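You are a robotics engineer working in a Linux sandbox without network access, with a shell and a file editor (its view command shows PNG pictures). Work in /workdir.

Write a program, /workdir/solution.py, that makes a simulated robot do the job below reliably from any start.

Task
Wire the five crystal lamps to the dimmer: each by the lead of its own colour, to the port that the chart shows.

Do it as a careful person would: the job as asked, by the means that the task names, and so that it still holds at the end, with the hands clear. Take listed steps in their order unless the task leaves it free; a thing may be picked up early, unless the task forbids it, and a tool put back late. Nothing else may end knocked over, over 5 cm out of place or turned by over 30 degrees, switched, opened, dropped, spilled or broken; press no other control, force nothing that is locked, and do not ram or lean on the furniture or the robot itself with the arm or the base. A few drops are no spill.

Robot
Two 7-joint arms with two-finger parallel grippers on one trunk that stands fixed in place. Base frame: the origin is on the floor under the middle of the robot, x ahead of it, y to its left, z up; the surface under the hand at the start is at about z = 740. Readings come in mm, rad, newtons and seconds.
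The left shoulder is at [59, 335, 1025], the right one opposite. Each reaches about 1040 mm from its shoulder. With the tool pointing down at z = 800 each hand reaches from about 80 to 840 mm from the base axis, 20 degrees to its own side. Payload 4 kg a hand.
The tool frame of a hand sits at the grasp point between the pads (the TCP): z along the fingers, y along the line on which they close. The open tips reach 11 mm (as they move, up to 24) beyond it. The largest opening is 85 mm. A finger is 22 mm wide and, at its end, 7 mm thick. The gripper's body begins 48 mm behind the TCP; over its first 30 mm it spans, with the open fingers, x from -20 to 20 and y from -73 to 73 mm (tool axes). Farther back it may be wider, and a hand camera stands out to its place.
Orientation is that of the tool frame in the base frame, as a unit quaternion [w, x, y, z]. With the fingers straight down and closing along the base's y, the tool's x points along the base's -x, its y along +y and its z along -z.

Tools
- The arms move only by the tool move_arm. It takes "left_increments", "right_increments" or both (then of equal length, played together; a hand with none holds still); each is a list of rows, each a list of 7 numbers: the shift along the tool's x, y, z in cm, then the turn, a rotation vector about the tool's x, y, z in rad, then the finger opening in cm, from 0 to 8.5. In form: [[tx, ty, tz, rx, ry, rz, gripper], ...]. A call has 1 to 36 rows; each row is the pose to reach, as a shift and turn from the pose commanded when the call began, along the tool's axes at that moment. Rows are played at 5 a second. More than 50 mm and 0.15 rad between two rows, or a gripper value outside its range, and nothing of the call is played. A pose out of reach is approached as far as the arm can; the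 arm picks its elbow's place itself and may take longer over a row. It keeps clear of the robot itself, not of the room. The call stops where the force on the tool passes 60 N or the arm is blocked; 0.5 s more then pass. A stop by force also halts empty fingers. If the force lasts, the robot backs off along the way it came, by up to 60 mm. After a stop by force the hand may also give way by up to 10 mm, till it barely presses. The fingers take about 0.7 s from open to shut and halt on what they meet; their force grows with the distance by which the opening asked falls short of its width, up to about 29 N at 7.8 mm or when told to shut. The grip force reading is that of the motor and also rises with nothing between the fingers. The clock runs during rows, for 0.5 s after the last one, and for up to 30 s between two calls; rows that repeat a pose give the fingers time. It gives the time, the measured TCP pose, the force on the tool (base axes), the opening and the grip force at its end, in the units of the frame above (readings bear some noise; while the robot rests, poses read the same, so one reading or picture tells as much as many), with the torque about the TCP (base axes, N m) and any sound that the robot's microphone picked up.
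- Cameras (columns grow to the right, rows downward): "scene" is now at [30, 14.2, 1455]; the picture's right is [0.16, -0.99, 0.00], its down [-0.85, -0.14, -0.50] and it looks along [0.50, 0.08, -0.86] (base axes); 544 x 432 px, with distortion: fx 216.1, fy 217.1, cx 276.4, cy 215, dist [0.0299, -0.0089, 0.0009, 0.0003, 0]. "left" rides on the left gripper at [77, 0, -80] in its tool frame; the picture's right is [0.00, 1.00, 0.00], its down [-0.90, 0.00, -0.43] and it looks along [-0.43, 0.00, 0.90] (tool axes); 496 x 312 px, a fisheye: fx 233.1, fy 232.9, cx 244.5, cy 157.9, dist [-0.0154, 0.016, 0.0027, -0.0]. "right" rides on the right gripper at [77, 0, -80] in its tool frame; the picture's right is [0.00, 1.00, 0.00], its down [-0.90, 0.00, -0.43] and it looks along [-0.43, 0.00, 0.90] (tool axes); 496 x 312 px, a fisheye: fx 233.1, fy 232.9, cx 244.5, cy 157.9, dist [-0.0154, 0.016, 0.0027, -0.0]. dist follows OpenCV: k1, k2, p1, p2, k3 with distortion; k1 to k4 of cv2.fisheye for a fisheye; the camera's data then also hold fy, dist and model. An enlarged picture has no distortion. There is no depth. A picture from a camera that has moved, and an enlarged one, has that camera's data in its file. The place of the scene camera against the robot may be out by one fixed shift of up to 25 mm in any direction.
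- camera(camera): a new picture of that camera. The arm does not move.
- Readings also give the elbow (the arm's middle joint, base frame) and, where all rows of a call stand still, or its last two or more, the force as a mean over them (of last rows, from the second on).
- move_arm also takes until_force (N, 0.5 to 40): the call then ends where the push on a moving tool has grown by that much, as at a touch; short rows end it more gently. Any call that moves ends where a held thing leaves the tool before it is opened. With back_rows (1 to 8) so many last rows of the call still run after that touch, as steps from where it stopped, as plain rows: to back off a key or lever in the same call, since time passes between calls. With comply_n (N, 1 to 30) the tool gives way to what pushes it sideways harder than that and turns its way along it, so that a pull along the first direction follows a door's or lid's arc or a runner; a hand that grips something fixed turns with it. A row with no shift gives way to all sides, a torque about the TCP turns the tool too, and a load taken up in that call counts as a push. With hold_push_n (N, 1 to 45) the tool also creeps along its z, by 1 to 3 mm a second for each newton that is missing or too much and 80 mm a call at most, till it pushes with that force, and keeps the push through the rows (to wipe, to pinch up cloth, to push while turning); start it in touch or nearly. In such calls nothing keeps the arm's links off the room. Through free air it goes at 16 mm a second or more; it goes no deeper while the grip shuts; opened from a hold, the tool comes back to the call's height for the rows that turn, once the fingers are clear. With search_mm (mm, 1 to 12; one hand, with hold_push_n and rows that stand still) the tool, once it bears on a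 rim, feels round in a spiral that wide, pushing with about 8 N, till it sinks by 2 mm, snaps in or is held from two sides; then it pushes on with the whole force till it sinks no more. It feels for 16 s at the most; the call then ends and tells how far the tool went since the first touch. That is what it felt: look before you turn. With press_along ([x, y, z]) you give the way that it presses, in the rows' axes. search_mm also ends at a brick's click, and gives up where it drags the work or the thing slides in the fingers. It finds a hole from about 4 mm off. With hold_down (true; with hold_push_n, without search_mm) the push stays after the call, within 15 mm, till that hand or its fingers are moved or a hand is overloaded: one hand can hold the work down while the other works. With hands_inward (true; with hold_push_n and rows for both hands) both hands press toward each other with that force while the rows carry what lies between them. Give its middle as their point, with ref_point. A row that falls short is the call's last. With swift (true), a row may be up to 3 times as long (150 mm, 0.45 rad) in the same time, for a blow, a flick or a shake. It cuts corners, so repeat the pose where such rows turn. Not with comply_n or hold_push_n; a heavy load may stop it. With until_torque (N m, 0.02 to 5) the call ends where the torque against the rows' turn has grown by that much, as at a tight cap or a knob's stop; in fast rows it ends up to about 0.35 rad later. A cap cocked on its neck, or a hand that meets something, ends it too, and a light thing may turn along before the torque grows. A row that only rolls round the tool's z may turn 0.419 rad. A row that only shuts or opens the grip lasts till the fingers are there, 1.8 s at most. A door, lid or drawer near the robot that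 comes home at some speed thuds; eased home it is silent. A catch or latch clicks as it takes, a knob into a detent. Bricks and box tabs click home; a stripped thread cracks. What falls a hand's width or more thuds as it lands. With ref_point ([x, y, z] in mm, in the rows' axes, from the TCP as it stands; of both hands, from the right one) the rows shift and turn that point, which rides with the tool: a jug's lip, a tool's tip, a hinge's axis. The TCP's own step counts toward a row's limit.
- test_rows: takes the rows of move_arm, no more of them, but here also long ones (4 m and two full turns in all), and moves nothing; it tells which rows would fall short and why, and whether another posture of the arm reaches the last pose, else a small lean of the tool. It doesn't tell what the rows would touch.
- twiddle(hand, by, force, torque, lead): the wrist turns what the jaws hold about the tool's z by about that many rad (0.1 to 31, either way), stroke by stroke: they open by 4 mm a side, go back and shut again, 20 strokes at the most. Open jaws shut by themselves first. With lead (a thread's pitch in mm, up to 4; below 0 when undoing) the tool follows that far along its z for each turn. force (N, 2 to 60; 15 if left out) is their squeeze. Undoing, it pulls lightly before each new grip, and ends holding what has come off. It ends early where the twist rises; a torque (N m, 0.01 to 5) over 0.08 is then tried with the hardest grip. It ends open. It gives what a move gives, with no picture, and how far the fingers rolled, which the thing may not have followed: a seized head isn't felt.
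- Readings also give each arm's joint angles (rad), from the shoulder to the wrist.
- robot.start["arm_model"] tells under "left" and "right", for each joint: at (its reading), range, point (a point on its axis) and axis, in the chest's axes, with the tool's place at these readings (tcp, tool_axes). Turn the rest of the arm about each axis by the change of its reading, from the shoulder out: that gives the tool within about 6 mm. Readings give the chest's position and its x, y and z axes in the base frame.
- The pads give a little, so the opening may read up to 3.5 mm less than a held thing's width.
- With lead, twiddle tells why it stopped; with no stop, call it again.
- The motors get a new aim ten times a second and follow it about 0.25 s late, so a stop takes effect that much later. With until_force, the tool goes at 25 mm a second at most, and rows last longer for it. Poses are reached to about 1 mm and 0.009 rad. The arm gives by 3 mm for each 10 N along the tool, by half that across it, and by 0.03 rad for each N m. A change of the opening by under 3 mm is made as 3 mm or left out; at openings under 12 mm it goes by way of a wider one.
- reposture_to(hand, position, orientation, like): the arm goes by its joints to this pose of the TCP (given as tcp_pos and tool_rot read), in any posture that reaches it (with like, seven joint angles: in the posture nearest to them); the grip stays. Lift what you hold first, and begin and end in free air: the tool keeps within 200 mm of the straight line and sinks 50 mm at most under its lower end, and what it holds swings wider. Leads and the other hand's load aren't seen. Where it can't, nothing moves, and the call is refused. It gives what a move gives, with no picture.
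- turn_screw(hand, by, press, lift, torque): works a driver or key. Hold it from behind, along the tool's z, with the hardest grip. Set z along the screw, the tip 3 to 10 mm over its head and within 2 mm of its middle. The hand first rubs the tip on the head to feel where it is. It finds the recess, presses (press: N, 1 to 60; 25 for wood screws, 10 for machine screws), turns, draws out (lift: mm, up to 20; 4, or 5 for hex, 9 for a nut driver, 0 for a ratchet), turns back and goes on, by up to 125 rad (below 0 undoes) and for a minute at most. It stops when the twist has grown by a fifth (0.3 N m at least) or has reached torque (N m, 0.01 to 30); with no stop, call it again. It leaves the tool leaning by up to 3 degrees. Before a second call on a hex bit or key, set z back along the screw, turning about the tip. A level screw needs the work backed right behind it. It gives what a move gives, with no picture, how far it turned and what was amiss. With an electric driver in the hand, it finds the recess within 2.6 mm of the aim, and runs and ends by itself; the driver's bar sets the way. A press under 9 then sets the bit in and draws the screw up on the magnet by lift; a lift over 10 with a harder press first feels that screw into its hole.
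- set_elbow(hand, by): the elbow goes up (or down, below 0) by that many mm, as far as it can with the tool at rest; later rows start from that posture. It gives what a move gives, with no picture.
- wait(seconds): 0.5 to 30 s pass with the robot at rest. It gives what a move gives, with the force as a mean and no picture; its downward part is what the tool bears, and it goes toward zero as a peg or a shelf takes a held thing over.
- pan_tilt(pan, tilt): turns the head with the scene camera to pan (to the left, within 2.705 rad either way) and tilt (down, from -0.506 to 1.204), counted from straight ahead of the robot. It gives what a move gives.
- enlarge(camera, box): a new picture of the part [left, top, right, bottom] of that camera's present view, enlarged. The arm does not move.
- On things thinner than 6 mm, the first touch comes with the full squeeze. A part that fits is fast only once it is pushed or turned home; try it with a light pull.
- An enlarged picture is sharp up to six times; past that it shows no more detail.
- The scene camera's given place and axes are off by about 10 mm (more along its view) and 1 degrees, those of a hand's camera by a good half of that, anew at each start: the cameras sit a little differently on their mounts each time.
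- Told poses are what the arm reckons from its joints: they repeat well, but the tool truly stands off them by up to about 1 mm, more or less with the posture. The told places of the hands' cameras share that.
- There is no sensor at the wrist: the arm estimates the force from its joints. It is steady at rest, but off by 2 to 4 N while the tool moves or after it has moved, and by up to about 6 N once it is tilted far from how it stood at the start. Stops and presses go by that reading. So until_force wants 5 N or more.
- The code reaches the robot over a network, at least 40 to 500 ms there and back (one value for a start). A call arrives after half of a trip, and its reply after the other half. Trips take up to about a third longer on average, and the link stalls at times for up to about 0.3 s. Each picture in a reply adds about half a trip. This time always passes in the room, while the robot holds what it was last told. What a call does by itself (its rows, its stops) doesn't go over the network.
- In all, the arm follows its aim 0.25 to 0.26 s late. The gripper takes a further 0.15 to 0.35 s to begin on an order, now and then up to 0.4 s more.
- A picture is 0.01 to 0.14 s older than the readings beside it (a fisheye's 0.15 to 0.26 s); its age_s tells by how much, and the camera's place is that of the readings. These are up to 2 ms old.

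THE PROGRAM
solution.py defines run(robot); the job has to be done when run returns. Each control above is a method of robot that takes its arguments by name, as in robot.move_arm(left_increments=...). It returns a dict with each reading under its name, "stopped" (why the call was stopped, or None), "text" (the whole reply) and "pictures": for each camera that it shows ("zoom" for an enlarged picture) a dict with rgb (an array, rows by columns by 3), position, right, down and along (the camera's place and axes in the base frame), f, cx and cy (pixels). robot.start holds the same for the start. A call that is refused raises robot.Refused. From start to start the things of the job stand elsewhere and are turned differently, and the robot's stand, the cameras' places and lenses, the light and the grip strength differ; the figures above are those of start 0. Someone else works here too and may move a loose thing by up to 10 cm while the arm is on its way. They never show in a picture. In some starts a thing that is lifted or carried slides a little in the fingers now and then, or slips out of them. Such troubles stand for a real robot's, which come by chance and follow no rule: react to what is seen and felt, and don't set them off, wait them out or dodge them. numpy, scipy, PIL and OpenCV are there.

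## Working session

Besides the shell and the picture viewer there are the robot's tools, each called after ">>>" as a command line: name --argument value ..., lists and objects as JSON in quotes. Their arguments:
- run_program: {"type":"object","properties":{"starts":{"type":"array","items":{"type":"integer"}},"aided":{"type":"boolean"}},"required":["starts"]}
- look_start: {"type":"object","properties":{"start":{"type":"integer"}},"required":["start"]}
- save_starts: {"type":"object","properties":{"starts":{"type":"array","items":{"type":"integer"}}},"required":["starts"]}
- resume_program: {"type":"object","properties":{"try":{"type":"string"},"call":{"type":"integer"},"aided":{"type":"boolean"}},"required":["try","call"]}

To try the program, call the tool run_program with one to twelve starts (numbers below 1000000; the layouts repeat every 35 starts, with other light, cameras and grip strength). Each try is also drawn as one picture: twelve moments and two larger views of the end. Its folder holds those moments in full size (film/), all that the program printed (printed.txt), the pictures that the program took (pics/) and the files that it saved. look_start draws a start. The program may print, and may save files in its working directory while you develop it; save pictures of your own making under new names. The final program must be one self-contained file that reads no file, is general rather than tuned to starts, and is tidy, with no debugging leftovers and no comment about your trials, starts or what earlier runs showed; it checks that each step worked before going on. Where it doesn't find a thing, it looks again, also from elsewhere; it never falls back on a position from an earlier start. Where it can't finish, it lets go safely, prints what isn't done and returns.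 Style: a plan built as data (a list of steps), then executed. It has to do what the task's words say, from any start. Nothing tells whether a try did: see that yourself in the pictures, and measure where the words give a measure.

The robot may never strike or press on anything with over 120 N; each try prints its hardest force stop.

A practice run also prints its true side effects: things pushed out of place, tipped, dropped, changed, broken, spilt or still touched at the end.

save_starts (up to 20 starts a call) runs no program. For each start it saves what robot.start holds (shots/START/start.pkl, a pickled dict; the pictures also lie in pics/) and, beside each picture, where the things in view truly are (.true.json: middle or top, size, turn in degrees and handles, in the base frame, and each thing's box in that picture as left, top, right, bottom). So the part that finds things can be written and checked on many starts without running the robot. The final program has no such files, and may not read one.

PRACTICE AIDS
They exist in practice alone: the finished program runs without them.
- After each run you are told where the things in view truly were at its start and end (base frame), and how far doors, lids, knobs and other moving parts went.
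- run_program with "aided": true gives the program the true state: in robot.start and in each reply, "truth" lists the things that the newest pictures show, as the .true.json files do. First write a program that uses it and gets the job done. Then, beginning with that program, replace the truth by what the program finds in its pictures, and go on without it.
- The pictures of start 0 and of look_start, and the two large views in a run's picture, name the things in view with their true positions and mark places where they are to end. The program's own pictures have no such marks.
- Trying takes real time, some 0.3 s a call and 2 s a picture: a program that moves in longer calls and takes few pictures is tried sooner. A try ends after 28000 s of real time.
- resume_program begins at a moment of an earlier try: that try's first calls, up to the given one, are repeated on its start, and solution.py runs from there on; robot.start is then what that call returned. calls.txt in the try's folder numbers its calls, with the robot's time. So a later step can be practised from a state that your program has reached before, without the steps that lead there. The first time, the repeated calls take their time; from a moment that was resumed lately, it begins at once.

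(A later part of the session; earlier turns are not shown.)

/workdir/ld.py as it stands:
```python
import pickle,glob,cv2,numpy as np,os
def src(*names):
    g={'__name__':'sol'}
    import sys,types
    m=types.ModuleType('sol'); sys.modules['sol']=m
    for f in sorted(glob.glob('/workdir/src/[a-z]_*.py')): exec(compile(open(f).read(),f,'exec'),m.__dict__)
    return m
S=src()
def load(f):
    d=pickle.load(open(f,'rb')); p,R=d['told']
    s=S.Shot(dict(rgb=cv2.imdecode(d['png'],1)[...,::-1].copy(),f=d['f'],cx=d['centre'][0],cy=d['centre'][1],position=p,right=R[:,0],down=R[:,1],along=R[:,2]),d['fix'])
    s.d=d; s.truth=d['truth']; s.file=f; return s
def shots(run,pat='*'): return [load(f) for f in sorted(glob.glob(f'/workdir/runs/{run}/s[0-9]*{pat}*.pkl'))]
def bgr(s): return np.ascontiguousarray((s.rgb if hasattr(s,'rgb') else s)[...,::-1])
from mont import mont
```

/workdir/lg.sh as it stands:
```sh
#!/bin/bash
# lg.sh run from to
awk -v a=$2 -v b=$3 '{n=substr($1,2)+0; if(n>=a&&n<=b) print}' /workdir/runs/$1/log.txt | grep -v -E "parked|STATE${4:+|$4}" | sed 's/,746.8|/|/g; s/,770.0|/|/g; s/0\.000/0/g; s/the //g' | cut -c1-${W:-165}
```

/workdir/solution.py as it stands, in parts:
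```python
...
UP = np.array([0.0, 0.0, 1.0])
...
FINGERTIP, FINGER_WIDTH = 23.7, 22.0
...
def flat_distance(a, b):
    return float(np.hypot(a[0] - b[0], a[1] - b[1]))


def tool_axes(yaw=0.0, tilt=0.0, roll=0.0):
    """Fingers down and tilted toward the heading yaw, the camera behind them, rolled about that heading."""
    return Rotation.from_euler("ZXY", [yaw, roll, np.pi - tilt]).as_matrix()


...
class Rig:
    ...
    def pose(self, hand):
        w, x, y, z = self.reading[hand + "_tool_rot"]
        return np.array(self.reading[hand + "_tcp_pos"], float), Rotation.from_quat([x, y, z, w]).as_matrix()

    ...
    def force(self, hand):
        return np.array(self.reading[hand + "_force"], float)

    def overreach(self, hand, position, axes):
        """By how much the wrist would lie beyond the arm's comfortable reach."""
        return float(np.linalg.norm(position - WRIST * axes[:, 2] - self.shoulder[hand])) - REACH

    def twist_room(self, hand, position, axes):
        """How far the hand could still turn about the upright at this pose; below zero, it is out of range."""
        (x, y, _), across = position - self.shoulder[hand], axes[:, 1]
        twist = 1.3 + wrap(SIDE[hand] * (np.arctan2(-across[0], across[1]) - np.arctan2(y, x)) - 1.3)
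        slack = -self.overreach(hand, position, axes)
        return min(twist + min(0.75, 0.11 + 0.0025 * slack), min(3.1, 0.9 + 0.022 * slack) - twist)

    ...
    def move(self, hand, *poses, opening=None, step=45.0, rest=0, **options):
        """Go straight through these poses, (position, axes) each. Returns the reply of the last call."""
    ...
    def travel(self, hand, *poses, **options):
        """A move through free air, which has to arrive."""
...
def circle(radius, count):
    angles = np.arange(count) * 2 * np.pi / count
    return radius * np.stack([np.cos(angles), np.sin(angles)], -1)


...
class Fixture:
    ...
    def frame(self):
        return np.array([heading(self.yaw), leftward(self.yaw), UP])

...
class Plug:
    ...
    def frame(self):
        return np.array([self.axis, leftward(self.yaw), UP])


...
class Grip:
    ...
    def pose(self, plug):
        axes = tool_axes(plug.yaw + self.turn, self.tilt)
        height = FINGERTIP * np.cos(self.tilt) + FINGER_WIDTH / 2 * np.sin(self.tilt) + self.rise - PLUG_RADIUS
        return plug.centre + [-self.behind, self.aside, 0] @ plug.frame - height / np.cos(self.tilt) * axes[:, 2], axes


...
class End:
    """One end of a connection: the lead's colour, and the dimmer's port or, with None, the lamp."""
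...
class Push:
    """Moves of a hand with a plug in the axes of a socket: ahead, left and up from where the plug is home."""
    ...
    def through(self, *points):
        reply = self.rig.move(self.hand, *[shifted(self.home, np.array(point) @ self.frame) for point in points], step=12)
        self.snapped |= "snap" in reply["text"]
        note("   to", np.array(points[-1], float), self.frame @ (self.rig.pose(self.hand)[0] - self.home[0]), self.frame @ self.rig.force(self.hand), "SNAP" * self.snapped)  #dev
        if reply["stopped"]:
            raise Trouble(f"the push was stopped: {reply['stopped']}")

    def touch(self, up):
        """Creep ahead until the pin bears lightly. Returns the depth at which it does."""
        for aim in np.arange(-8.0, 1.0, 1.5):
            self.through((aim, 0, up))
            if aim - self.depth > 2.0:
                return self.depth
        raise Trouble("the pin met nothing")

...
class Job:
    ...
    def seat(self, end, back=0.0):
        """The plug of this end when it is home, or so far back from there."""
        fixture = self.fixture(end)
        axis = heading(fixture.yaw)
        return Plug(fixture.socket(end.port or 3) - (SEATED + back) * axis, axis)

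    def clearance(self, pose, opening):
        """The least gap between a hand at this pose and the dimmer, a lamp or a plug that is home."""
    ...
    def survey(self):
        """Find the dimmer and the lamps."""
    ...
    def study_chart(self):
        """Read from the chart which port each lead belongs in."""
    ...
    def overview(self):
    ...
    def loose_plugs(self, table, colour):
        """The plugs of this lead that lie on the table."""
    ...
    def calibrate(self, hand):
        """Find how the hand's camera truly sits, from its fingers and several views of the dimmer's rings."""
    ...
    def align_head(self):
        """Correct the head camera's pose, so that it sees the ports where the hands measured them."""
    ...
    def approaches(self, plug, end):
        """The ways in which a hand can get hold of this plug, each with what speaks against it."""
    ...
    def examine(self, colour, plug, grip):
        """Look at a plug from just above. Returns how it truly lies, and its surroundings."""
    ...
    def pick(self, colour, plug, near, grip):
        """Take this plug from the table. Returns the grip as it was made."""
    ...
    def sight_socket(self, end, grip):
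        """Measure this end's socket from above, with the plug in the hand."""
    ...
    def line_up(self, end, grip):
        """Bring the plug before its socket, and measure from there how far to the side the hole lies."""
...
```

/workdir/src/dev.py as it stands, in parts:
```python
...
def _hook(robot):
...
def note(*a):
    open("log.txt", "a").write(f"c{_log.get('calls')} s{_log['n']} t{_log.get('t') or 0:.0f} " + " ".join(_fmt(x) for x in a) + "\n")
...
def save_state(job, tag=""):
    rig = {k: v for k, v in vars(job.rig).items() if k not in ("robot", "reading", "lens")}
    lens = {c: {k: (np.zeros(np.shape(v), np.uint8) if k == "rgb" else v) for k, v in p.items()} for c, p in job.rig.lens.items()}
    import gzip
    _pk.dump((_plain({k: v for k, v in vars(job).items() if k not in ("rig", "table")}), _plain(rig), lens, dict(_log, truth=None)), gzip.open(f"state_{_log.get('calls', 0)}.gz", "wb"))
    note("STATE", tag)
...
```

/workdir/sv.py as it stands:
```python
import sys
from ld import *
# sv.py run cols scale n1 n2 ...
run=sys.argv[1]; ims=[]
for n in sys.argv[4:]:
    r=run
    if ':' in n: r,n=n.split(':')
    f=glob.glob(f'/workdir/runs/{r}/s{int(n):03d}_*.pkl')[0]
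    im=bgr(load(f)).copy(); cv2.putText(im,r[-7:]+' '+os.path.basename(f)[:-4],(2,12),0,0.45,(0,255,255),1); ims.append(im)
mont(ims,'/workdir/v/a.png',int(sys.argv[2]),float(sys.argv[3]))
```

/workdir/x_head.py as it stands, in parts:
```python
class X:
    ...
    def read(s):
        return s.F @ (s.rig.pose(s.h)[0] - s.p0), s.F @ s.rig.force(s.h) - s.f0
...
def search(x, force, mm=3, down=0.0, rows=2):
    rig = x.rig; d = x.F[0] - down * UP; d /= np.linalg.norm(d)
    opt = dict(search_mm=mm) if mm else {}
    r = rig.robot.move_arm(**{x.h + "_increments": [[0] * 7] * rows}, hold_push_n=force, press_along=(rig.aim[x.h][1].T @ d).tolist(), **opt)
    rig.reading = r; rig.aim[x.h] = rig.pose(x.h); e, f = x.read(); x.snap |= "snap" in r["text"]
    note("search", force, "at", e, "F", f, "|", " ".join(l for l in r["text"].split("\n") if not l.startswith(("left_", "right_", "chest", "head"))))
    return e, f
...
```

View /workdir/v/a.png

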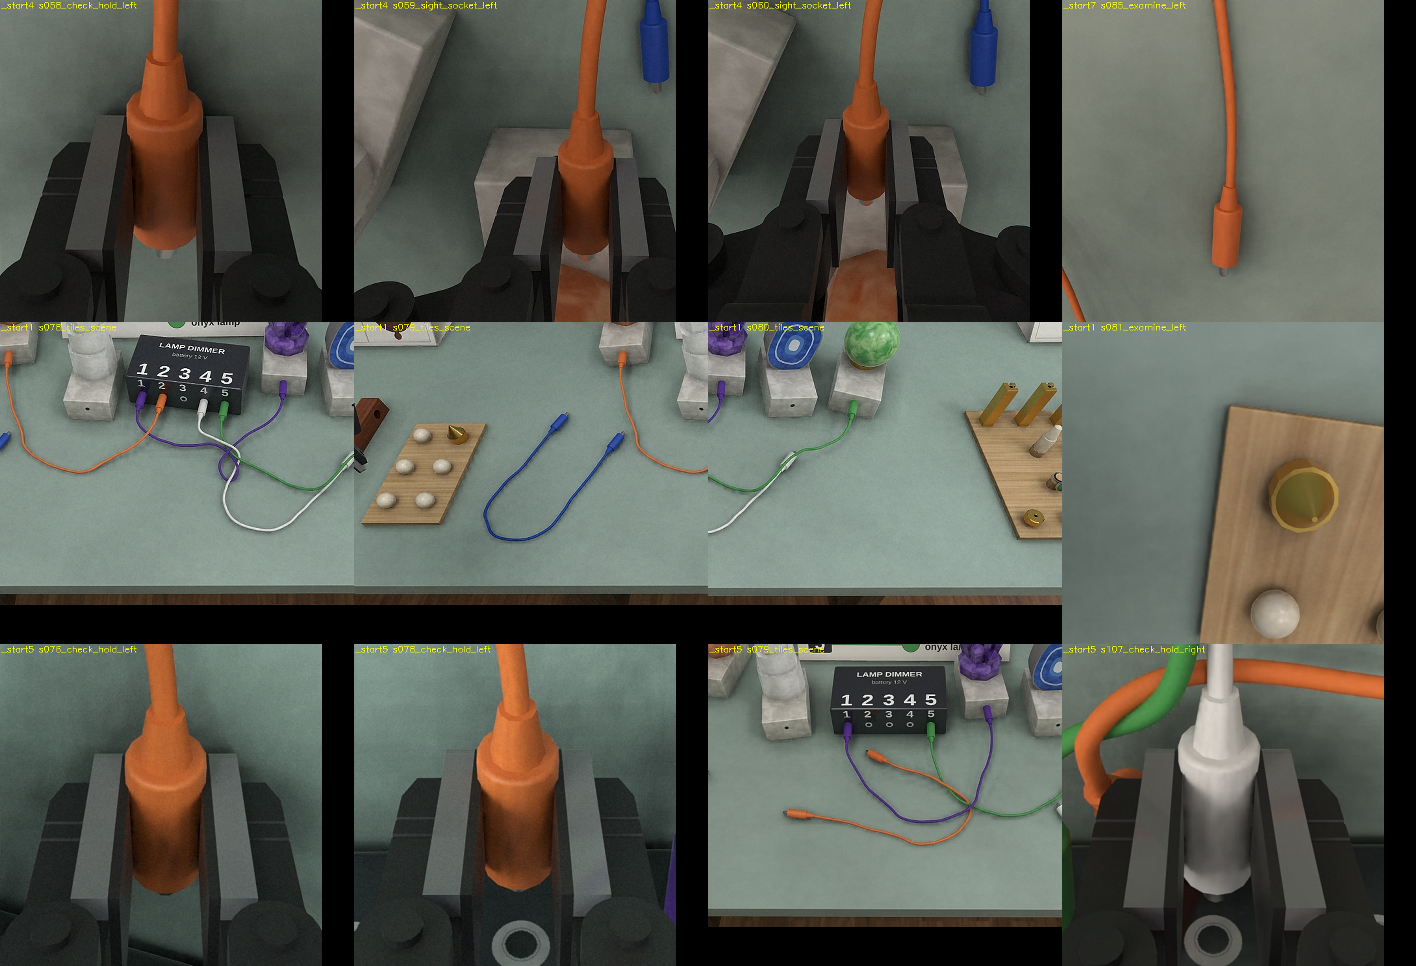

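```bash
cd /workdir; cat > st.py <<'E'
import sys,re,glob
for f in sorted(glob.glob(f'runs/{sys.argv[1]}_start*/log.txt')):
    out=[]; peak=0; hold=''; grip=''; last=None; f0=0
    for l in open(f):
        m=re.search(r'shut <(\w) t([\d.]+)',l)
        if m: grip=m.group(1)+m.group(2)[1:]; peak=0
        m=re.search(r'hold .*\[T \[(\S+) (\S+) (\S+)\] (\S+) (\d+)\]',l)
        if m: hold=f'dz{float(m.group(3)):.1f} p{m.group(5)}'
        m=re.search(r' to \[(\S+) \S+ \S+\] \[(\S+) \S+ \S+\] \[(\S+) (\S+) (\S+)\] ?(SNAP)?',l)
        if m:
            if float(m.group(1))==-13: f0=float(m.group(3))
            if not m.group(6) and f0-float(m.group(3))>peak: peak=f0-float(m.group(3)); last=(float(m.group(2)),float(m.group(4)),float(m.group(5)))
        m=re.search(r'RESULT the (\w+) lead in (port \d|its lamp) \w+ (\w+)',l)
        if m: out.append(f"{m.group(1)[:2]}{m.group(2)[-1]} {grip} {'' if m.group(3)=='True' else 'FAIL '}{peak:.0f}N@{last[0]:.0f}({last[1]:.0f},{last[2]:.0f}) {hold if not hold.endswith(('p90','p89')) else ''}")
    print(f.split('/')[1],' | '.join(out))
E
python3 st.py 028; ./lg.sh 028_start5 335 356 | cut -c1-120
```

```text
028_start0 gr5 l.1 15N@-1(6,4)  | grp r.1 13N@-1(-1,2)  | pup r.1 10N@-0(-2,1)  | pu1 l.1 9N@-1(3,0)  | or2 l.1 6N@-1(0,-1)  | orp l.1 23N@-2(-2,2)  | wh4 r.1 10N@-1(-5,1)  | whp l.34 21N@-1(4,5)  | bl3 l.1 16N@-5(3,4)  | blp l.34 FAIL 22N@6(5,4)  | blp r.26 17N@4(-3,8) dz0.9 p88
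028_start1 gr5 r.1 19N@-1(-4,6)  | grp r.1 18N@-2(-3,5)  | pu1 l.1 12N@-1(2,3)  | pup r.1 16N@-4(-4,2)  | or2 l.1 11N@-2(2,3)  | orp l.17 13N@-3(1,2)  | wh4 r.1 14N@-2(-3,3)  | bl3 l.1 18N@-3(4,3)  | blp r.26 FAIL 31N@6(1,14)  | blp r.17 18N@2(-0,10) 
028_start2 gr5 l.1 14N@-4(7,3)  | grp r.1 16N@-3(-1,7)  | pup r.1 23N@0(-4,9) dz1.1 p85 | pu1 l.1 20N@-2(9,4) dz1.5 p88 | or2 l.1 12N@-3(5,2)  | orp l.1 27N@-1(1,7) dz1.6 p84 | wh4 l.1 15N@-3(10,2)  | whp l.1 10N@-3(3,-0)  | bl3 l.1 23N@-3(11,4)  | blp r.26 16N@-3(-0,5) 
028_start3 gr5 r.1 12N@-3(-2,6)  | grp r.1 19N@-3(-2,6)  | pu1 l.1 13N@-3(6,5)  | pup r.1 17N@-3(-4,8)  | orp l.1 17N@-3(1,5)  | or2 l.1 12N@-3(8,3)  | wh4 r.1 13N@-1(-2,4)  | whp r.1 17N@-1(-7,4)  | bl3 r.1 9N@-4(-2,-1)  | blp r.1 9N@-1(-4,-1) 
028_start4 gr5 r.1 19N@-3(-4,5)  | grp r.1 22N@-2(1,4)  | pup r.1 12N@-4(-4,-1)  | pu1 l.1 5N@-6(1,-1)  | or2 l.1 15N@-0(2,3)  | wh4 r.1 8N@-4(1,-0)  | whp r.17 19N@-3(-7,3)  | bl3 l.1 21N@-3(6,4)  | blp r.26 14N@-2(-1,2) 
028_start5 gr5 r.1 15N@-4(-2,6)  | grp r.1 16N@-3(-4,6)  | pup r.1 10N@-0(-1,3)  | pu1 l.1 18N@-3(3,7)  | or2 l.1 FAIL 27N@2(7,8) dz2.3 p82 | orp l.1 5N@-4(-3,1)  | wh4 r.1 FAIL 18N@3(-8,9)  | wh4 r.1 FAIL 19N@4(-7,12)  | whp l.1 18N@-1(3,5)  | bl3 l.1 9N@-5(2,3)  | blp r.34 16N@-1(-1,5) 
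028_start6 gr5 r.1 4N@-4(-2,2)  | grp r.1 15N@-3(-2,7)  | pup r.1 19N@-2(-2,8)  | pu1 l.1 6N@-4(1,3) dz1.1 p87 | orp l.1 19N@-3(3,8)  | whp l.1 14N@-3(3,5) 
028_start7 gr5 r.1 17N@-3(-4,3)  | grp r.1 11N@-3(-3,1)  | pup r.1 21N@-3(-3,7)  | or2 l.1 9N@-5(2,-0)  | wh4 r.1 17N@-3(-5,3)  | bl3 l.1 20N@-4(5,1)  | blp r.26 14N@-2(-3,-3) dz2.1 p95
c337 s104 t479   shut <r t0.1 y0.0 b-1 a0 r-0.7> 13.6 [-4.0 0 3.7] [0.45 0.63 1.1]
c338 s105 t479   hold 13.6 0 [T [0.07 -0.47 0.20] -0.18 90]
c342 s106 t495   hole white lead in port 4 -28.0 [0.82 0.52 0] [-0.11 -0.45] [T [[lamp dimmer [712.0 35.0 774.0] 0]]]
c344 s107 t500   hold 13.6 0 [T [0.67 -0.59 -0.30] 0.45 90]
c344 s107 t500   lined [[0.29 0.29 0]] [-2.8 0.40 0.40]
c345 s107 t500    to [-13.0 0 0.30] [-12.9 0.49 -0] [-2.2 1.3 1.7] 
c346 s107 t501    to [-8.0 0 0.30] [-8.6 0.43 0.30] [-1.5 0.69 0.40] 
c347 s107 t502    to [-6.5 0 0.30] [-7.6 0.14 0.30] [-3.8 -0.63 1.3] 
c348 s107 t503    to [-5.0 0 0.30] [-7.1 0.54 -0] [-5.2 -0.041 2.1] 
c349 s107 t507    to [-0.11 0 1.0] [-4.7 0.76 -0] [-10.4 -2.2 3.7] 
c350 s107 t508    to [1.9 0 0.30] [-4.7 0.76 -0] [-14.4 -3.2 6.2] 
c351 s107 t509    to [3.9 0 0.30] [-3.8 0.67 0.10] [-17.8 -4.2 7.1] 
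c352 s107 t509    to [5.9 0 0.30] [-3.3 0.77 0.20] [-20.0 -5.1 7.7] 
c353 s107 t510    to [7.9 0 0.30] [-0.82 0.79 0.10] [-18.5 -4.9 7.5] 
c354 s107 t511    to [9.9 0 0.30] [2.5 0.81 0.20] [-16.4 -4.8 5.3] 
c355 s107 t512    to [11.9 0 -2.2] [2.6 0.92 0.20] [-20.7 -7.8 9.1] 
c356 s107 t513    to [13.9 0 -4.7] [9.0 1.4 -0.20] [-14.7 -3.6 10.3] 
c356 s107 t513   RESULT white lead in port 4 right False mouth -7.1 depth 9.0 aim 13.9
```

```bash
cd /workdir; ./lg.sh 028_start3 350 400 "options"; ./lg.sh 028_start3 203 222 options; python3 sv.py 028_start3 4 0.65 104 107 108 111 112 115 119 127 028_start7:47 028_start7:50 028_start7:55 028_start7:167
```

```text
c352 s106 t627 MOVED dimmer (602.6,-72.4|15.5) (623.0,-74.3|15.0)
c352 s106 t627 loose blue [[1.5 (527.0,143.7|37.5)]]
c354 s107 t633 examine blue <l t0.1 y0.0 b22 a0 r-0.7> head (527.0,143.7|37.5) fine (524.9,148.7|35.7) 0.68 [T [-6.0 -1.5 0.20] -173.7 90]
c357 s107 t638   shut <l t0.1 y0.0 b72 a-7 r-0.7> 3.2 [2.2 1.9 4.6] [-0.21 -0.66 1.0]
c358 s107 t641    HEARD heard: pop
c359 s107 t643   spot (549.0,57.7|0.0)
c367 s110 t655 loose blue [[1.5 (547.0,55.7|7.5)]]
c369 s111 t662 examine blue <r t0.1 y0.0 b-1 a0 r-0.7> head (547.0,55.7|7.5) fine (543.9,57.5|6.5) 0.93 [T [0.13 0.50 0.20] 179.5 90]
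c372 s111 t667   shut <r t0.1 y0.0 b2 a0 r4.5> 0 [1.7 -2.3 10.4] [0.87 1.6 8.3]
c373 s111 t669 TROUBLE blue plug was not gripped cleanly
c378 s114 t676 loose blue [[1.5 (547.0,57.7|7.5)]]
c380 s115 t682 examine blue <r t0.1 y0.0 b-1 a0 r-0.7> head (547.0,57.7|7.5) fine (544.0,57.9|7.7) 0.92 [T [0.022 0.12 0.20] -179.7 90]
c383 s115 t687   shut <r t0.1 y0.0 b2 a0 r4.5> 8.4 [2.5 0.10 6.7] [0.69 0.50 6.1]
c384 s115 t689 TROUBLE blue plug was not gripped cleanly
c389 s118 t694 loose blue [[1.5 (549.0,55.7|7.5)]]
c391 s119 t700 examine blue <r t0.1 y0.0 b-1 a0 r-0.7> head (549.0,55.7|7.5) fine (544.1,57.9|7.2) 0.92 [T [-0.046 0.13 0.20] 179.8 90]
c394 s119 t705   shut <r t0.1 y0.0 b12 a0 r4.5> 12.0 [3.7 0 2.9] [-0.40 0.25 2.5]
c395 s119 t707 TROUBLE blue plug was not gripped cleanly
c400 s122 t712 loose blue [[1.5 (549.0,55.7|7.5)]]
c203 s67 t342   shut <r t0.1 y-0.2 b2 a0 r4.5> 13.6 [1.6 -1.3 1.2] [-0.54 0.12 0.52]
c204 s68 t342   hold 13.6 0.12 [T [2.0 -0.35 0.20] -0.20 90]
c205 s68 t344 TROUBLE orange plug does not sit cleanly in fingers
c210 s71 t349 loose orange [[1.5 (428.3,91.8|67.5)] [1.5 (522.3,-190.2|60.0)]]
c212 s72 t356 examine orange <l t0.1 y0.0 b-1 a0 r-0.7> head (428.3,91.8|67.5) fine (424.3,91.2|65.2) 0.94 [T [0.11 -0.73 0.20] -0.19 90]
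c215 s72 t361   shut <l t0.1 y0.0 b-1 a0 r-0.7> 13.2 [-0.60 0 5.0] [0.23 -0.13 1.5]
c216 s73 t361   hold 13.2 0 [T [0.11 -0.60 0.20] -0.19 90]
c219 s73 t376    HEARD heard: thud
c220 s74 t376   hole orange lead in its lamp -28.0 [-2.7 5.9 0] [-21.8 -21.4] [T [[salt lamp [655.0 268.0 835.0] -22.0]]]
c222 s75 t382   hold 13.2 0 [T [0.74 -0.011 0.20] 0.43 90]
c222 s75 t382   lined [[0.12 0.06 0]] [2.4 1.7 4.0]
```

View /workdir/v/a.png

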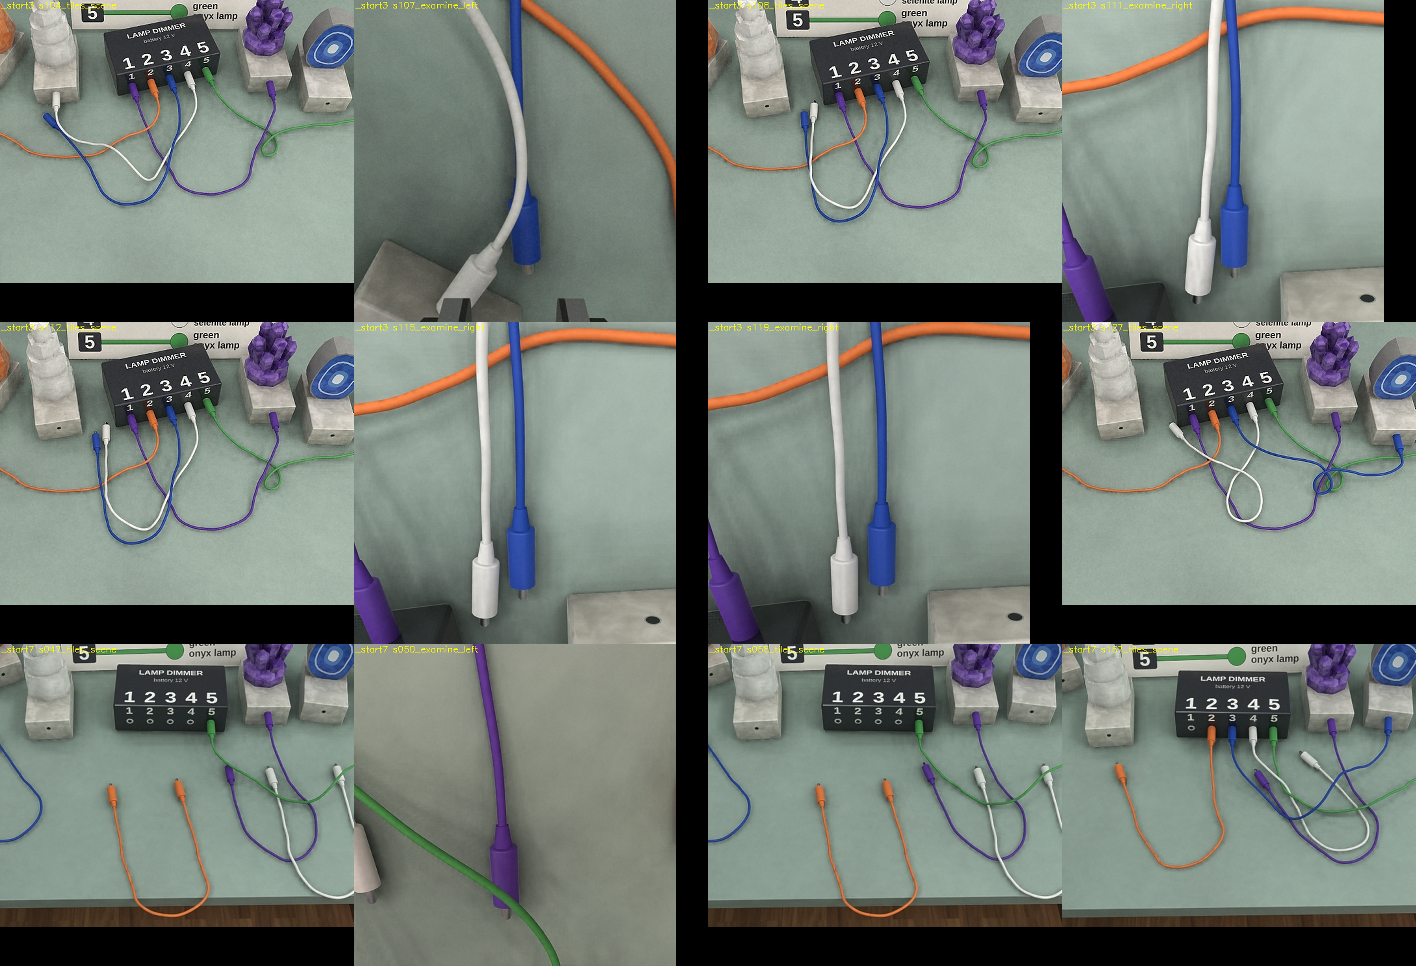

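```bash
cd /workdir; W=150 ./lg.sh 028_start7 137 216 "loose" | sed 's/\[T.*//; s/head.*fine//; s/options/o/'; python3 sv.py 028_start7 5 0.55 58 59 62 63 66 67 70 71 74 75 119 123 127 131 135
```

```text
c139 s50 t249 examine purple <l t0.1 y0.0 b-1 a0 r-0.7>  (603.2,-125.5|3.1) 0.81 
c139 s50 t249   o [[153.8 -1.0] [190.0 2] [6.0 12] [0 22] [0 38] [0 48] [0 60] [0 72]]
c142 s50 t255   shut <l t0.1 y0.0 b12 a0 r4.5> 2.9 [1.2 -1.5 6.1] [0.06 -2.8 6.7]
c143 s50 t257 TROUBLE purple plug was not gripped cleanly
c150 s54 t269 examine purple <l t0.1 y0.0 b-1 a0 r-0.7>  (606.1,-111.4|11.2) 0.93 
c150 s54 t269   o [[132.0 -1.0] [0 2] [0 12] [0 22] [0 38] [0 48] [0 60] [0 72]]
c153 s54 t275   shut <l t0.1 y0.0 b2 a0 r4.5> 13.4 [-0.20 0.80 5.6] [1.3 -0.94 4.0]
c154 s54 t277 TROUBLE purple plug was not gripped cleanly
c161 s58 t291 examine purple <l t0.1 y0.0 b-1 a0 r-0.7>  (604.8,-109.4|15.1) 0.93 
c161 s58 t291   o [[140.8 -1.0] [0 2] [0 12] [0 22] [0 38] [0 48] [0 60] [0 72]]
c164 s58 t297   shut <l t0.1 y0.0 b12 a0 r4.5> 12.8 [0.60 -0.30 0.40] [0.08 0.10 1.4]
c165 s59 t297   hold 12.8 0 
c167 s59 t300   spot (596.4,-74.0|17.2)
c177 s63 t320 examine purple <l t0.1 y0.0 b-1 a0 r-0.7>  (597.3,-72.8|23.0) 0.93 
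c177 s63 t320   o [[0 -1.0] [0 2] [0 12] [0 22] [0 38] [0 48] [0 60] [0 72]]
c180 s63 t326   shut <l t0.1 y0.0 b2 a0 r4.5> 13.4 [0.10 -1.8 -0.10] [-0.29 -0.33 0.22]
c181 s64 t326   hold 13.4 0 
c183 s64 t330   spot (608.4,-74.0|22.9)
c193 s68 t348 examine purple <l t0.1 y0.0 b-1 a0 r-0.7>  (608.7,-73.8|23.7) 0.93 
c193 s68 t348   o [[0 -1.0] [0 2] [0 12] [0 22] [0 38] [0 48] [0 60] [0 72]]
c196 s68 t354   shut <l t0.1 y0.0 b2 a0 r4.5> 13.1 [1.0 -0.40 -0.70] [0.79 -0.42 0.72]
c197 s69 t354   hold 13.1 0 
c199 s69 t358   spot (608.4,-74.0|22.9)
c209 s73 t376 examine purple <l t0.1 y0.0 b-1 a0 r-0.7>  (608.1,-73.3|25.0) 0.93 
c209 s73 t376   o [[0 -1.0] [0 2] [0 12] [0 22] [0 38] [0 48] [0 60] [0 72]]
c212 s73 t381   shut <l t0.1 y0.0 b2 a0 r4.5> 13.1 [0 -0.20 -0.10] [0.19 -0.71 1.0]
c213 s74 t381   hold 13.1 0 
c215 s74 t385   spot (608.4,-74.0|22.9)
```

View /workdir/v/a.png

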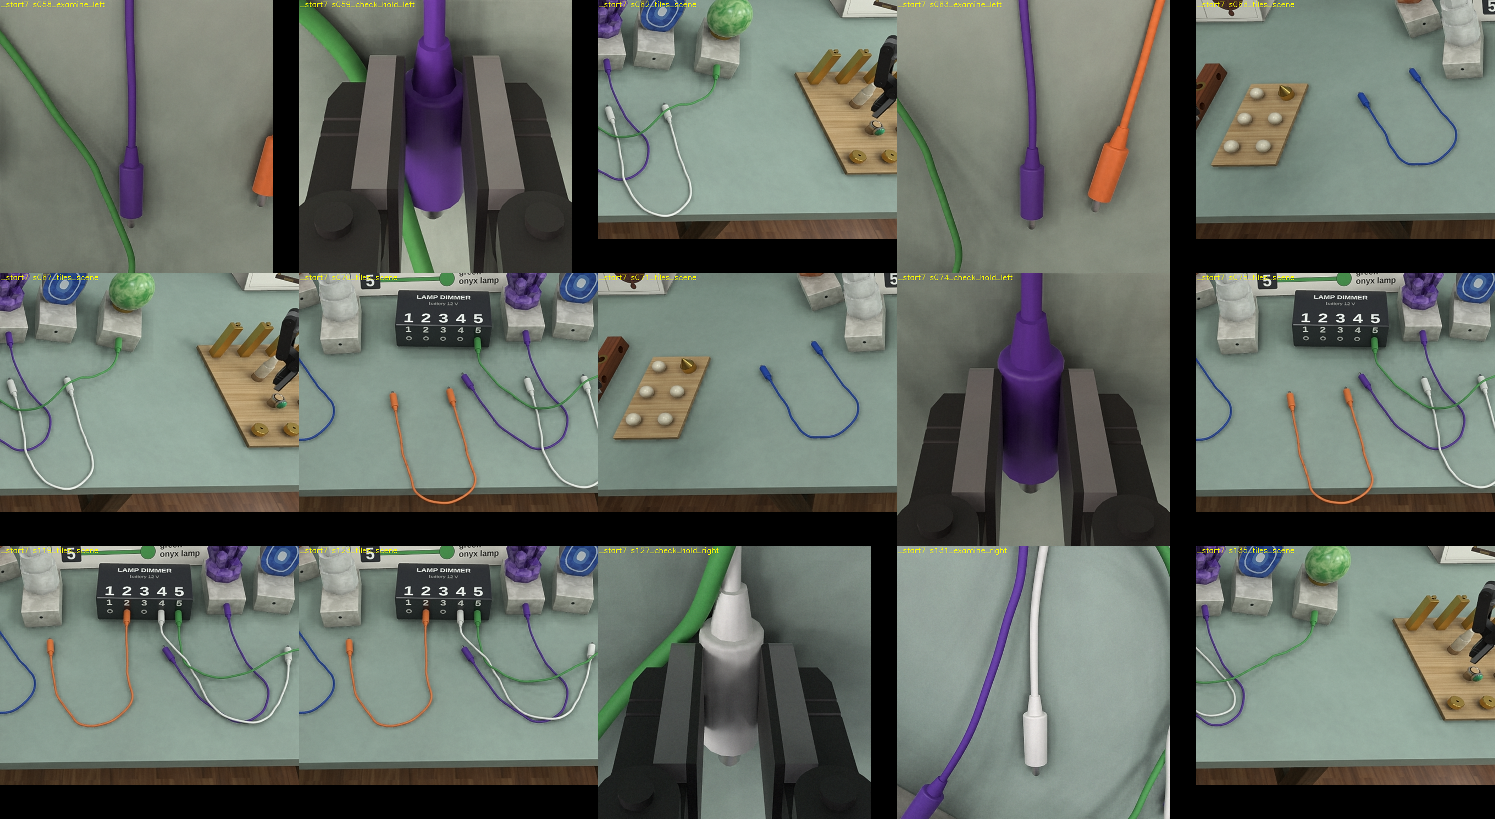

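```bash
cd /workdir; cat x.sh; cat > x.sh <<'E'
#!/bin/bash
cd /workdir; cat src/[a-z]_*.py src/dev.py - > solution.py; python3 -c "import ast;ast.parse(open('solution.py').read())" && wc -l solution.py
E
./x.sh <<'E'
def run(robot):
    job = Job(_hook(robot)); rig = job.rig
    job.survey(); job.study_chart(); job.calibrate("left"); job.calibrate("right"); job.align_head()
    table = job.overview()
    opts = [(c + flat_distance(p.centre, job.dimmer.centre), p, g) for p in job.loose_plugs(table, "green") for c, g in job.approaches(p, End("green", 4)) if g.hand == "right"]
    _, plug, grip = min(opts, key=lambda o: o[0])
    plug, near = job.examine("green", plug, grip)
    grip = job.pick("green", plug, near, grip)
    job.sight_socket(End("green", 4), grip)
    d = job.dimmer
    # brace
    spot = d.centre + [55, 70, 38] @ d.frame
    axes = tool_axes(d.yaw, 0.25, -0.45)
    tip = spot - FINGERTIP * axes[:, 2]
    note("brace", rig.overreach("left", tip, axes), rig.twist_room("left", tip, axes), job.clearance((tip + 30 * UP, axes), 0))
    rig.travel("left", (tip + 90 * UP + [-40, 0, 0], axes), (tip + 14 * UP, axes), opening=0.0)
    rig.move("left", (tip - 10 * UP, axes), until_force=6)
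    note("touch", rig.pose("left")[0] - tip, rig.force("left"))
    r = rig.move("left", rest=6, hold_push_n=30, hold_down=True, press_along=list(axes.T @ [0, 0, -1.0]))
    note("held", rig.pose("left")[0] - tip, rig.force("left"), r["stopped"])
    save_state(job, "braced")
    def trial(port, mode):
        end = End("green", port)
        job.line_up(end, grip)
        home = grip.pose(job.seat(end)); pin = job.seat(end).centre + 20 * d.frame[0]
        if mode in ("pitch+", "pitch-", "yaw"):
            R = Rotation.from_rotvec({"pitch+": -0.12 * d.frame[1], "pitch-": 0.12 * d.frame[1], "yaw": 0.06 * UP}[mode]).as_matrix()
            home = pin + R @ (home[0] - pin), R @ home[1]
        push = Push(rig, "right", home, d.frame)
        _n = globals()["note"]; globals()["note"] = lambda *a: None
        try:
            push.through((-13, 0, 0.3)); f0 = d.frame @ rig.force("right")
            mouth = push.touch(0.3)
            sp = np.column_stack([np.linspace(mouth + 2.5, mouth + 4.5, 8), circle(4.0, 8) + [0, 0.8]])
            push.through(*sp, (mouth + 4.5, 0, 1.0))
            aim, y, z, rows = mouth + 4.5, 0.0, 1.0, []
            while not push.snapped and aim < 22 and push.depth < 5:
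                f = d.frame @ rig.force("right") - f0
                rows.append((round(aim - push.depth, 1), round(push.depth, 1), *np.round(f).astype(int).tolist()))
                aim += 1.2
                if mode == "null": y += 0.5 * f[1]; z += 0.6 * f[2]
                if mode == "down": z = max(z - 1.5, -5)
                if mode == "wiggle": push.through(*[(aim, a, z + b) for a, b in circle(3.0, 4)], (aim, 0, z))
                else: push.through((aim, y, z))
            _n("TRIAL", port, mode, push.snapped, "mouth", mouth, "aim", aim, "depth", push.depth, str(rows[-3:]).replace(" ", ""))
            push.through((push.depth, 0, 0.5)); back = push.depth; worst = 0
            while push.depth > -10 and back > -40:
                back -= 2.5; push.through((back, 0, 0.5)); worst = max(worst, (d.frame @ rig.force("right") - f0)[0])
            _n("   pull", worst, "left", rig.force("left"))
            push.through((-26, 0, 0.5))
        finally:
            globals()["note"] = _n
    for port, mode in [(4, "plain"), (4, "null"), (4, "wiggle"), (4, "down"), (4, "plain"), (5, "plain"), (5, "null"), (5, "wiggle"), (3, "plain"), (3, "null"), (3, "wiggle"), (4, "yaw"), (4, "pitch+"), (4, "pitch-")]:
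        try: trial(port, mode)
        except Trouble as t:
            note("TROUBLE", t); break
E
```

```text
#!/bin/bash
cd /workdir; cat src/[a-z]_*.py src/dev.py x_head.py - > solution.py
1345 solution.py
```

>>> run_program --starts '[5,0,4]' --aided true

```text
start 5: the program ran to its end; ended at 246 s after 223 calls; force stops 0; side effects: dimmer is still touched; green lead a is still touched; picture: runs/029_start5/film.png
truly, at the start (base frame, mm): orange lead middle [424.0, 101.0, 743.0]; orange plug middle [492.0, 228.0, 747.0], turned -51.0 degrees; orange plug middle [566.0, 139.0, 747.0], turned -51.0 degrees; white lead middle [384.0, -353.0, 742.0]; white plug middle [485.0, -248.0, 747.0], turned -67.0 degrees; white plug middle [529.0, -355.0, 747.0], turned -67.0 degrees; purple lead middle [501.0, -102.0, 743.0]; purple plug middle [646.0, -97.0, 747.0], turned -111.0 degrees; purple plug middle [604.0, -205.0, 747.0], turned -111.0 degrees; blue lead middle [460.0, 463.0, 743.0]; blue plug middle [605.0, 454.0, 747.0], turned -117.0 degrees; blue plug middle [552.0, 350.0, 747.0], turned -117.0 degrees; green lead middle [430.0, 69.0, 743.0]; green plug middle [601.0, 67.0, 747.0], turned -108.0 degrees; green plug middle [498.0, -34.0, 747.0], turned -105.0 degrees; selenite lamp middle [713.0, 223.0, 840.0], turned -81.0 degrees
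truly, at the end (base frame, mm): orange lead middle [423.0, 103.0, 744.0]; orange plug middle [492.0, 228.0, 747.0], turned -52.0 degrees; orange plug middle [565.0, 140.0, 747.0], turned -54.0 degrees; white lead middle [384.0, -353.0, 742.0]; white plug middle [485.0, -248.0, 747.0], turned -67.0 degrees; white plug middle [529.0, -355.0, 747.0], turned -67.0 degrees; purple lead middle [501.0, -102.0, 743.0]; purple plug middle [646.0, -97.0, 747.0], turned -111.0 degrees; purple plug middle [604.0, -205.0, 747.0], turned -111.0 degrees; blue lead middle [460.0, 463.0, 743.0]; blue plug middle [605.0, 454.0, 747.0], turned -117.0 degrees; blue plug middle [552.0, 350.0, 747.0], turned -117.0 degrees; green lead middle [455.0, 28.0, 749.0]; green plug middle [616.0, -33.0, 771.0], turned -89.0 degrees; green plug middle [498.0, -34.0, 747.0], turned -105.0 degrees; lamp dimmer middle [699.0, 33.0, 774.0], turned -96.0 degrees

start 0: the program ran to its end; ended at 210 s after 186 calls; force stops 0; side effects: dimmer is still touched; green lead a is still touched; picture: runs/029_start0/film.png
truly, at the start (base frame, mm): orange lead middle [346.0, 239.0, 743.0]; orange plug middle [484.0, 248.0, 747.0], turned -111.0 degrees; orange plug middle [459.0, 140.0, 747.0], turned -109.0 degrees; white lead middle [374.0, -249.0, 743.0]; white plug middle [519.0, -234.0, 747.0], turned -108.0 degrees; white plug middle [483.0, -345.0, 747.0], turned -108.0 degrees; purple lead middle [319.0, -78.0, 742.0]; purple plug middle [429.0, 16.0, 747.0], turned -74.0 degrees; purple plug middle [462.0, -87.0, 747.0], turned -74.0 degrees; blue lead middle [398.0, 357.0, 744.0]; blue plug middle [539.0, 410.0, 747.0], turned -91.0 degrees; blue plug middle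 [522.0, 296.0, 747.0], turned -90.0 degrees; green lead middle [408.0, -81.0, 743.0]; green plug middle [530.0, -2.0, 747.0], turned -81.0 degrees; green plug middle [548.0, -117.0, 747.0], turned -81.0 degrees; selenite lamp middle [659.0, 248.0, 840.0], turned -85.0 degrees
truly, at the end (base frame, mm): orange lead middle [346.0, 239.0, 743.0]; orange plug middle [484.0, 248.0, 747.0], turned -111.0 degrees; orange plug middle [459.0, 140.0, 747.0], turned -109.0 degrees; white lead middle [374.0, -249.0, 743.0]; white plug middle [519.0, -234.0, 747.0], turned -108.0 degrees; white plug middle [483.0, -345.0, 747.0], turned -108.0 degrees; purple lead middle [319.0, -78.0, 742.0]; purple plug middle [429.0, 16.0, 747.0], turned -73.0 degrees; purple plug middle [462.0, -87.0, 747.0], turned -74.0 degrees; blue lead middle [398.0, 357.0, 744.0]; blue plug middle [539.0, 410.0, 747.0], turned -91.0 degrees; blue plug middle [522.0, 296.0, 747.0], turned -90.0 degrees; green lead middle [437.0, -67.0, 749.0]; green plug middle [579.0, 5.0, 772.0], turned -99.0 degrees; green plug middle [554.0, -119.0, 747.0], turned -74.0 degrees; lamp dimmer middle [662.0, 30.0, 774.0], turned -97.0 degrees

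start 4: the program ran to its end; ended at 174 s after 134 calls; force stops 0; side effects: dimmer is still touched; green lead a is still touched; picture: runs/029_start4/film.png
truly, at the start (base frame, mm): orange lead middle [398.0, 188.0, 744.0]; orange plug middle [542.0, 195.0, 747.0], turned -111.0 degrees; orange plug middle [502.0, 85.0, 747.0], turned -111.0 degrees; white lead middle [395.0, -306.0, 743.0]; white plug middle [540.0, -311.0, 747.0], turned -116.0 degrees; white plug middle [489.0, -416.0, 747.0], turned -116.0 degrees; purple lead middle [374.0, -126.0, 743.0]; purple plug middle [472.0, -20.0, 747.0], turned -69.0 degrees; purple plug middle [520.0, -126.0, 747.0], turned -66.0 degrees; blue lead middle [443.0, 275.0, 743.0]; blue plug middle [510.0, 405.0, 747.0], turned -51.0 degrees; blue plug middle [583.0, 314.0, 747.0], turned -51.0 degrees; green lead middle [367.0, -19.0, 743.0]; green plug middle [503.0, 30.0, 747.0], turned -93.0 degrees; green plug middle [496.0, -86.0, 747.0], turned -94.0 degrees; amethyst lamp middle [684.0, -201.0, 827.0], turned -93.0 degrees
truly, at the end (base frame, mm): orange lead middle [398.0, 188.0, 744.0]; orange plug middle [542.0, 195.0, 747.0], turned -111.0 degrees; orange plug middle [502.0, 85.0, 747.0], turned -111.0 degrees; white lead middle [395.0, -306.0, 743.0]; white plug middle [540.0, -311.0, 747.0], turned -116.0 degrees; white plug middle [489.0, -416.0, 747.0], turned -116.0 degrees; purple lead middle [374.0, -126.0, 743.0]; purple plug middle [472.0, -20.0, 747.0], turned -69.0 degrees; purple plug middle [520.0, -126.0, 747.0], turned -66.0 degrees; blue lead middle [443.0, 275.0, 743.0]; blue plug middle [510.0, 405.0, 747.0], turned -51.0 degrees; blue plug middle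 [583.0, 314.0, 747.0], turned -51.0 degrees; green lead middle [417.0, -33.0, 749.0]; green plug middle [581.0, -54.0, 771.0], turned -101.0 degrees; green plug middle [497.0, -88.0, 747.0], turned -88.0 degrees; lamp dimmer middle [664.0, -33.0, 774.0], turned -98.0 degrees
```

```bash
cd /workdir; for k in 5 0 4; do echo == $k; grep -E "brace|touch|held|TRIAL|pull|TROUBLE|HEARD|hold " runs/029_start$k/log.txt | cut -d' ' -f4- | cut -c1-160; done
```

```text
== 5
  hold 13.2 0.000 [T [2.5 -0.11 0.20] 0.23 90]
brace -140.8 0.80 -17.0
touch [0.21 0.90 4.8] [1.3 -0.90 0.50]
held [0.009 1.0 4.8] [-9.4 4.6 30.2] None
STATE braced
  hold 13.2 0.002 [T [3.1 0.07 0.40] -0.37 90]
TRIAL 4 plain True mouth -9.6 aim 6.9 depth -1.4 [(9.1,-5.8,-15,-4,-1),(8.5,-4.0,-15,-4,0),(9.3,-3.6,-15,-4,-1)]
   pull 13.6 left [-9.0 4.6 30.0]
  hold 13.2 0.003 [T [3.0 -0.23 0.000] -0.37 90]
TRIAL 4 null True mouth -9.3 aim 8.4 depth -1.5 [(9.6,-4.9,-17,-1,1),(10.7,-4.8,-18,-1,0),(10.4,-3.3,-17,0,-1)]
   pull 13.6 left [-9.0 4.6 30.1]
  hold 13.2 0.002 [T [2.8 0.18 -0.20] -0.37 90]
TRIAL 4 wiggle True mouth -9.0 aim 6.3 depth -1.7 [(8.3,-5.6,-14,-4,1),(8.3,-4.4,-15,-4,3),(8.3,-3.2,-13,-4,2)]
   pull 16.0 left [-9.0 4.6 30.1]
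  hold 13.2 0.003 [T [2.4 -0.021 -0.20] -0.37 90]
TRIAL 4 down True mouth -10.2 aim 3.9 depth -2.1 [(6.1,-5.8,-14,-5,8),(7.1,-5.6,-16,-6,8),(6.1,-3.4,-15,-7,7)]
   pull 13.7 left [-8.9 4.4 30.2]
  hold 13.2 0.001 [T [2.1 -0.32 -0.20] -0.37 90]
TRIAL 4 plain True mouth -8.8 aim 7.7 depth -1.3 [(9.4,-5.3,-17,-3,0),(10.3,-5.0,-19,-4,1),(9.5,-3.0,-16,-3,0)]
   pull 15.4 left [-8.5 4.1 29.9]
  hold 13.2 0.003 [T [2.5 -0.72 0.40] -0.37 90]
TRIAL 5 plain True mouth -10.1 aim 6.4 depth -1.8 [(8.2,-5.4,-17,-2,0),(9.5,-5.5,-17,-2,1),(8.7,-3.5,-17,-2,0)]
   pull 12.9 left [-9.3 4.1 30.5]
  hold 13.2 0.002 [T [2.7 -0.52 0.40] -0.37 90]
TRIAL 5 null True mouth -15.7 aim 2.0 depth -7.3 [(8.2,-9.8,-6,0,-1),(9.4,-9.8,-8,-1,1),(10.1,-9.3,-9,-1,-1)]
   pull 21.5 left [-6.0 3.4 29.5]
TROUBLE the right hand was stopped: stopped in row 1 (right hand): the force on the tool changed by as much as was asked; the commanded pose now lies on the row
== 0
  hold 13.6 0.000 [T [-0.59 0.11 0.20] -0.014 90]
brace -153.1 0.69 0.67
touch [0.71 0.14 3.8] [-1.3 2.9 1.4]
held [0.71 0.14 3.7] [-11.2 8.4 29.7] None
STATE braced
  hold 13.6 0.000 [T [-0.59 -0.26 -0.10] 0.027 90]
TRIAL 4 plain True mouth -7.0 aim 10.7 depth 1.3 [(10.0,-3.0,-17,-6,4),(10.8,-2.5,-18,-5,4),(9.8,-0.3,-15,-5,3)]
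   pull 16.4 left [-11.0 8.3 29.5]
  hold 13.6 0.000 [T [-0.73 0.62 0.40] 0.027 90]
TRIAL 4 null True mouth -6.4 aim 11.3 depth 0.07 [(10.8,-3.2,-17,0,0),(11.5,-2.7,-20,-2,1),(10.8,-0.8,-17,-1,0)]
   pull 14.3 left [-10.8 8.3 29.4]
  hold 13.6 0.000 [T [-1.2 0.45 -0.50] 0.027 90]
TRIAL 4 wiggle True mouth -6.4 aim 8.9 depth -0.15 [(8.4,-3.1,-12,-1,1),(9.4,-2.8,-15,-2,1),(10.4,-2.6,-15,-4,2)]
   pull 16.4 left [-10.4 8.0 29.2]
  hold 13.6 0.000 [T [-0.44 0.06 -0.30] 0.027 90]
TRIAL 4 down False mouth -6.4 aim 18.5 depth 5.7 [(15.3,-0.4,-25,-11,9),(16.3,-0.1,-25,-11,9),(16.2,1.1,-26,-11,8)]
   pull 16.8 left [-6.8 7.6 29.0]
  hold 13.3 0.006 [T [-5.3 0.20 1.6] 0.027 87]
TROUBLE the pin met nothing
== 4
  hold 13.6 0.000 [T [-1.6 -0.15 0.20] -0.29 90]
brace -134.0 0.69 -3.8
touch [0.63 0.35 4.1] [0.50 1.1 0.60]
held [0.43 0.25 4.1] [-9.6 8.3 30.6] None
STATE braced
  hold 13.3 0.000 [T [-1.6 -0.26 0.70] 0.38 91]
TRIAL 4 plain True mouth -6.3 aim 12.6 depth 1.9 [(11.9,-3.0,-19,-4,4),(12.4,-2.2,-21,-4,4),(11.4,-0.1,-19,-4,2)]
   pull 15.8 left [-9.1 7.9 30.6]
  hold 13.3 0.000 [T [-2.0 0.18 0.60] 0.38 91]
TRIAL 4 null False mouth -6.1 aim 16.4 depth 5.2 [(10.1,2.7,-15,0,1),(11.2,2.8,-17,-1,0),(12.3,2.8,-18,0,0)]
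   pull 9.5 left [-6.8 5.6 29.2]
  hold 13.3 0.000 [T [-1.7 -0.06 -0.10] 0.38 91]
TROUBLE the pin met nothing
```

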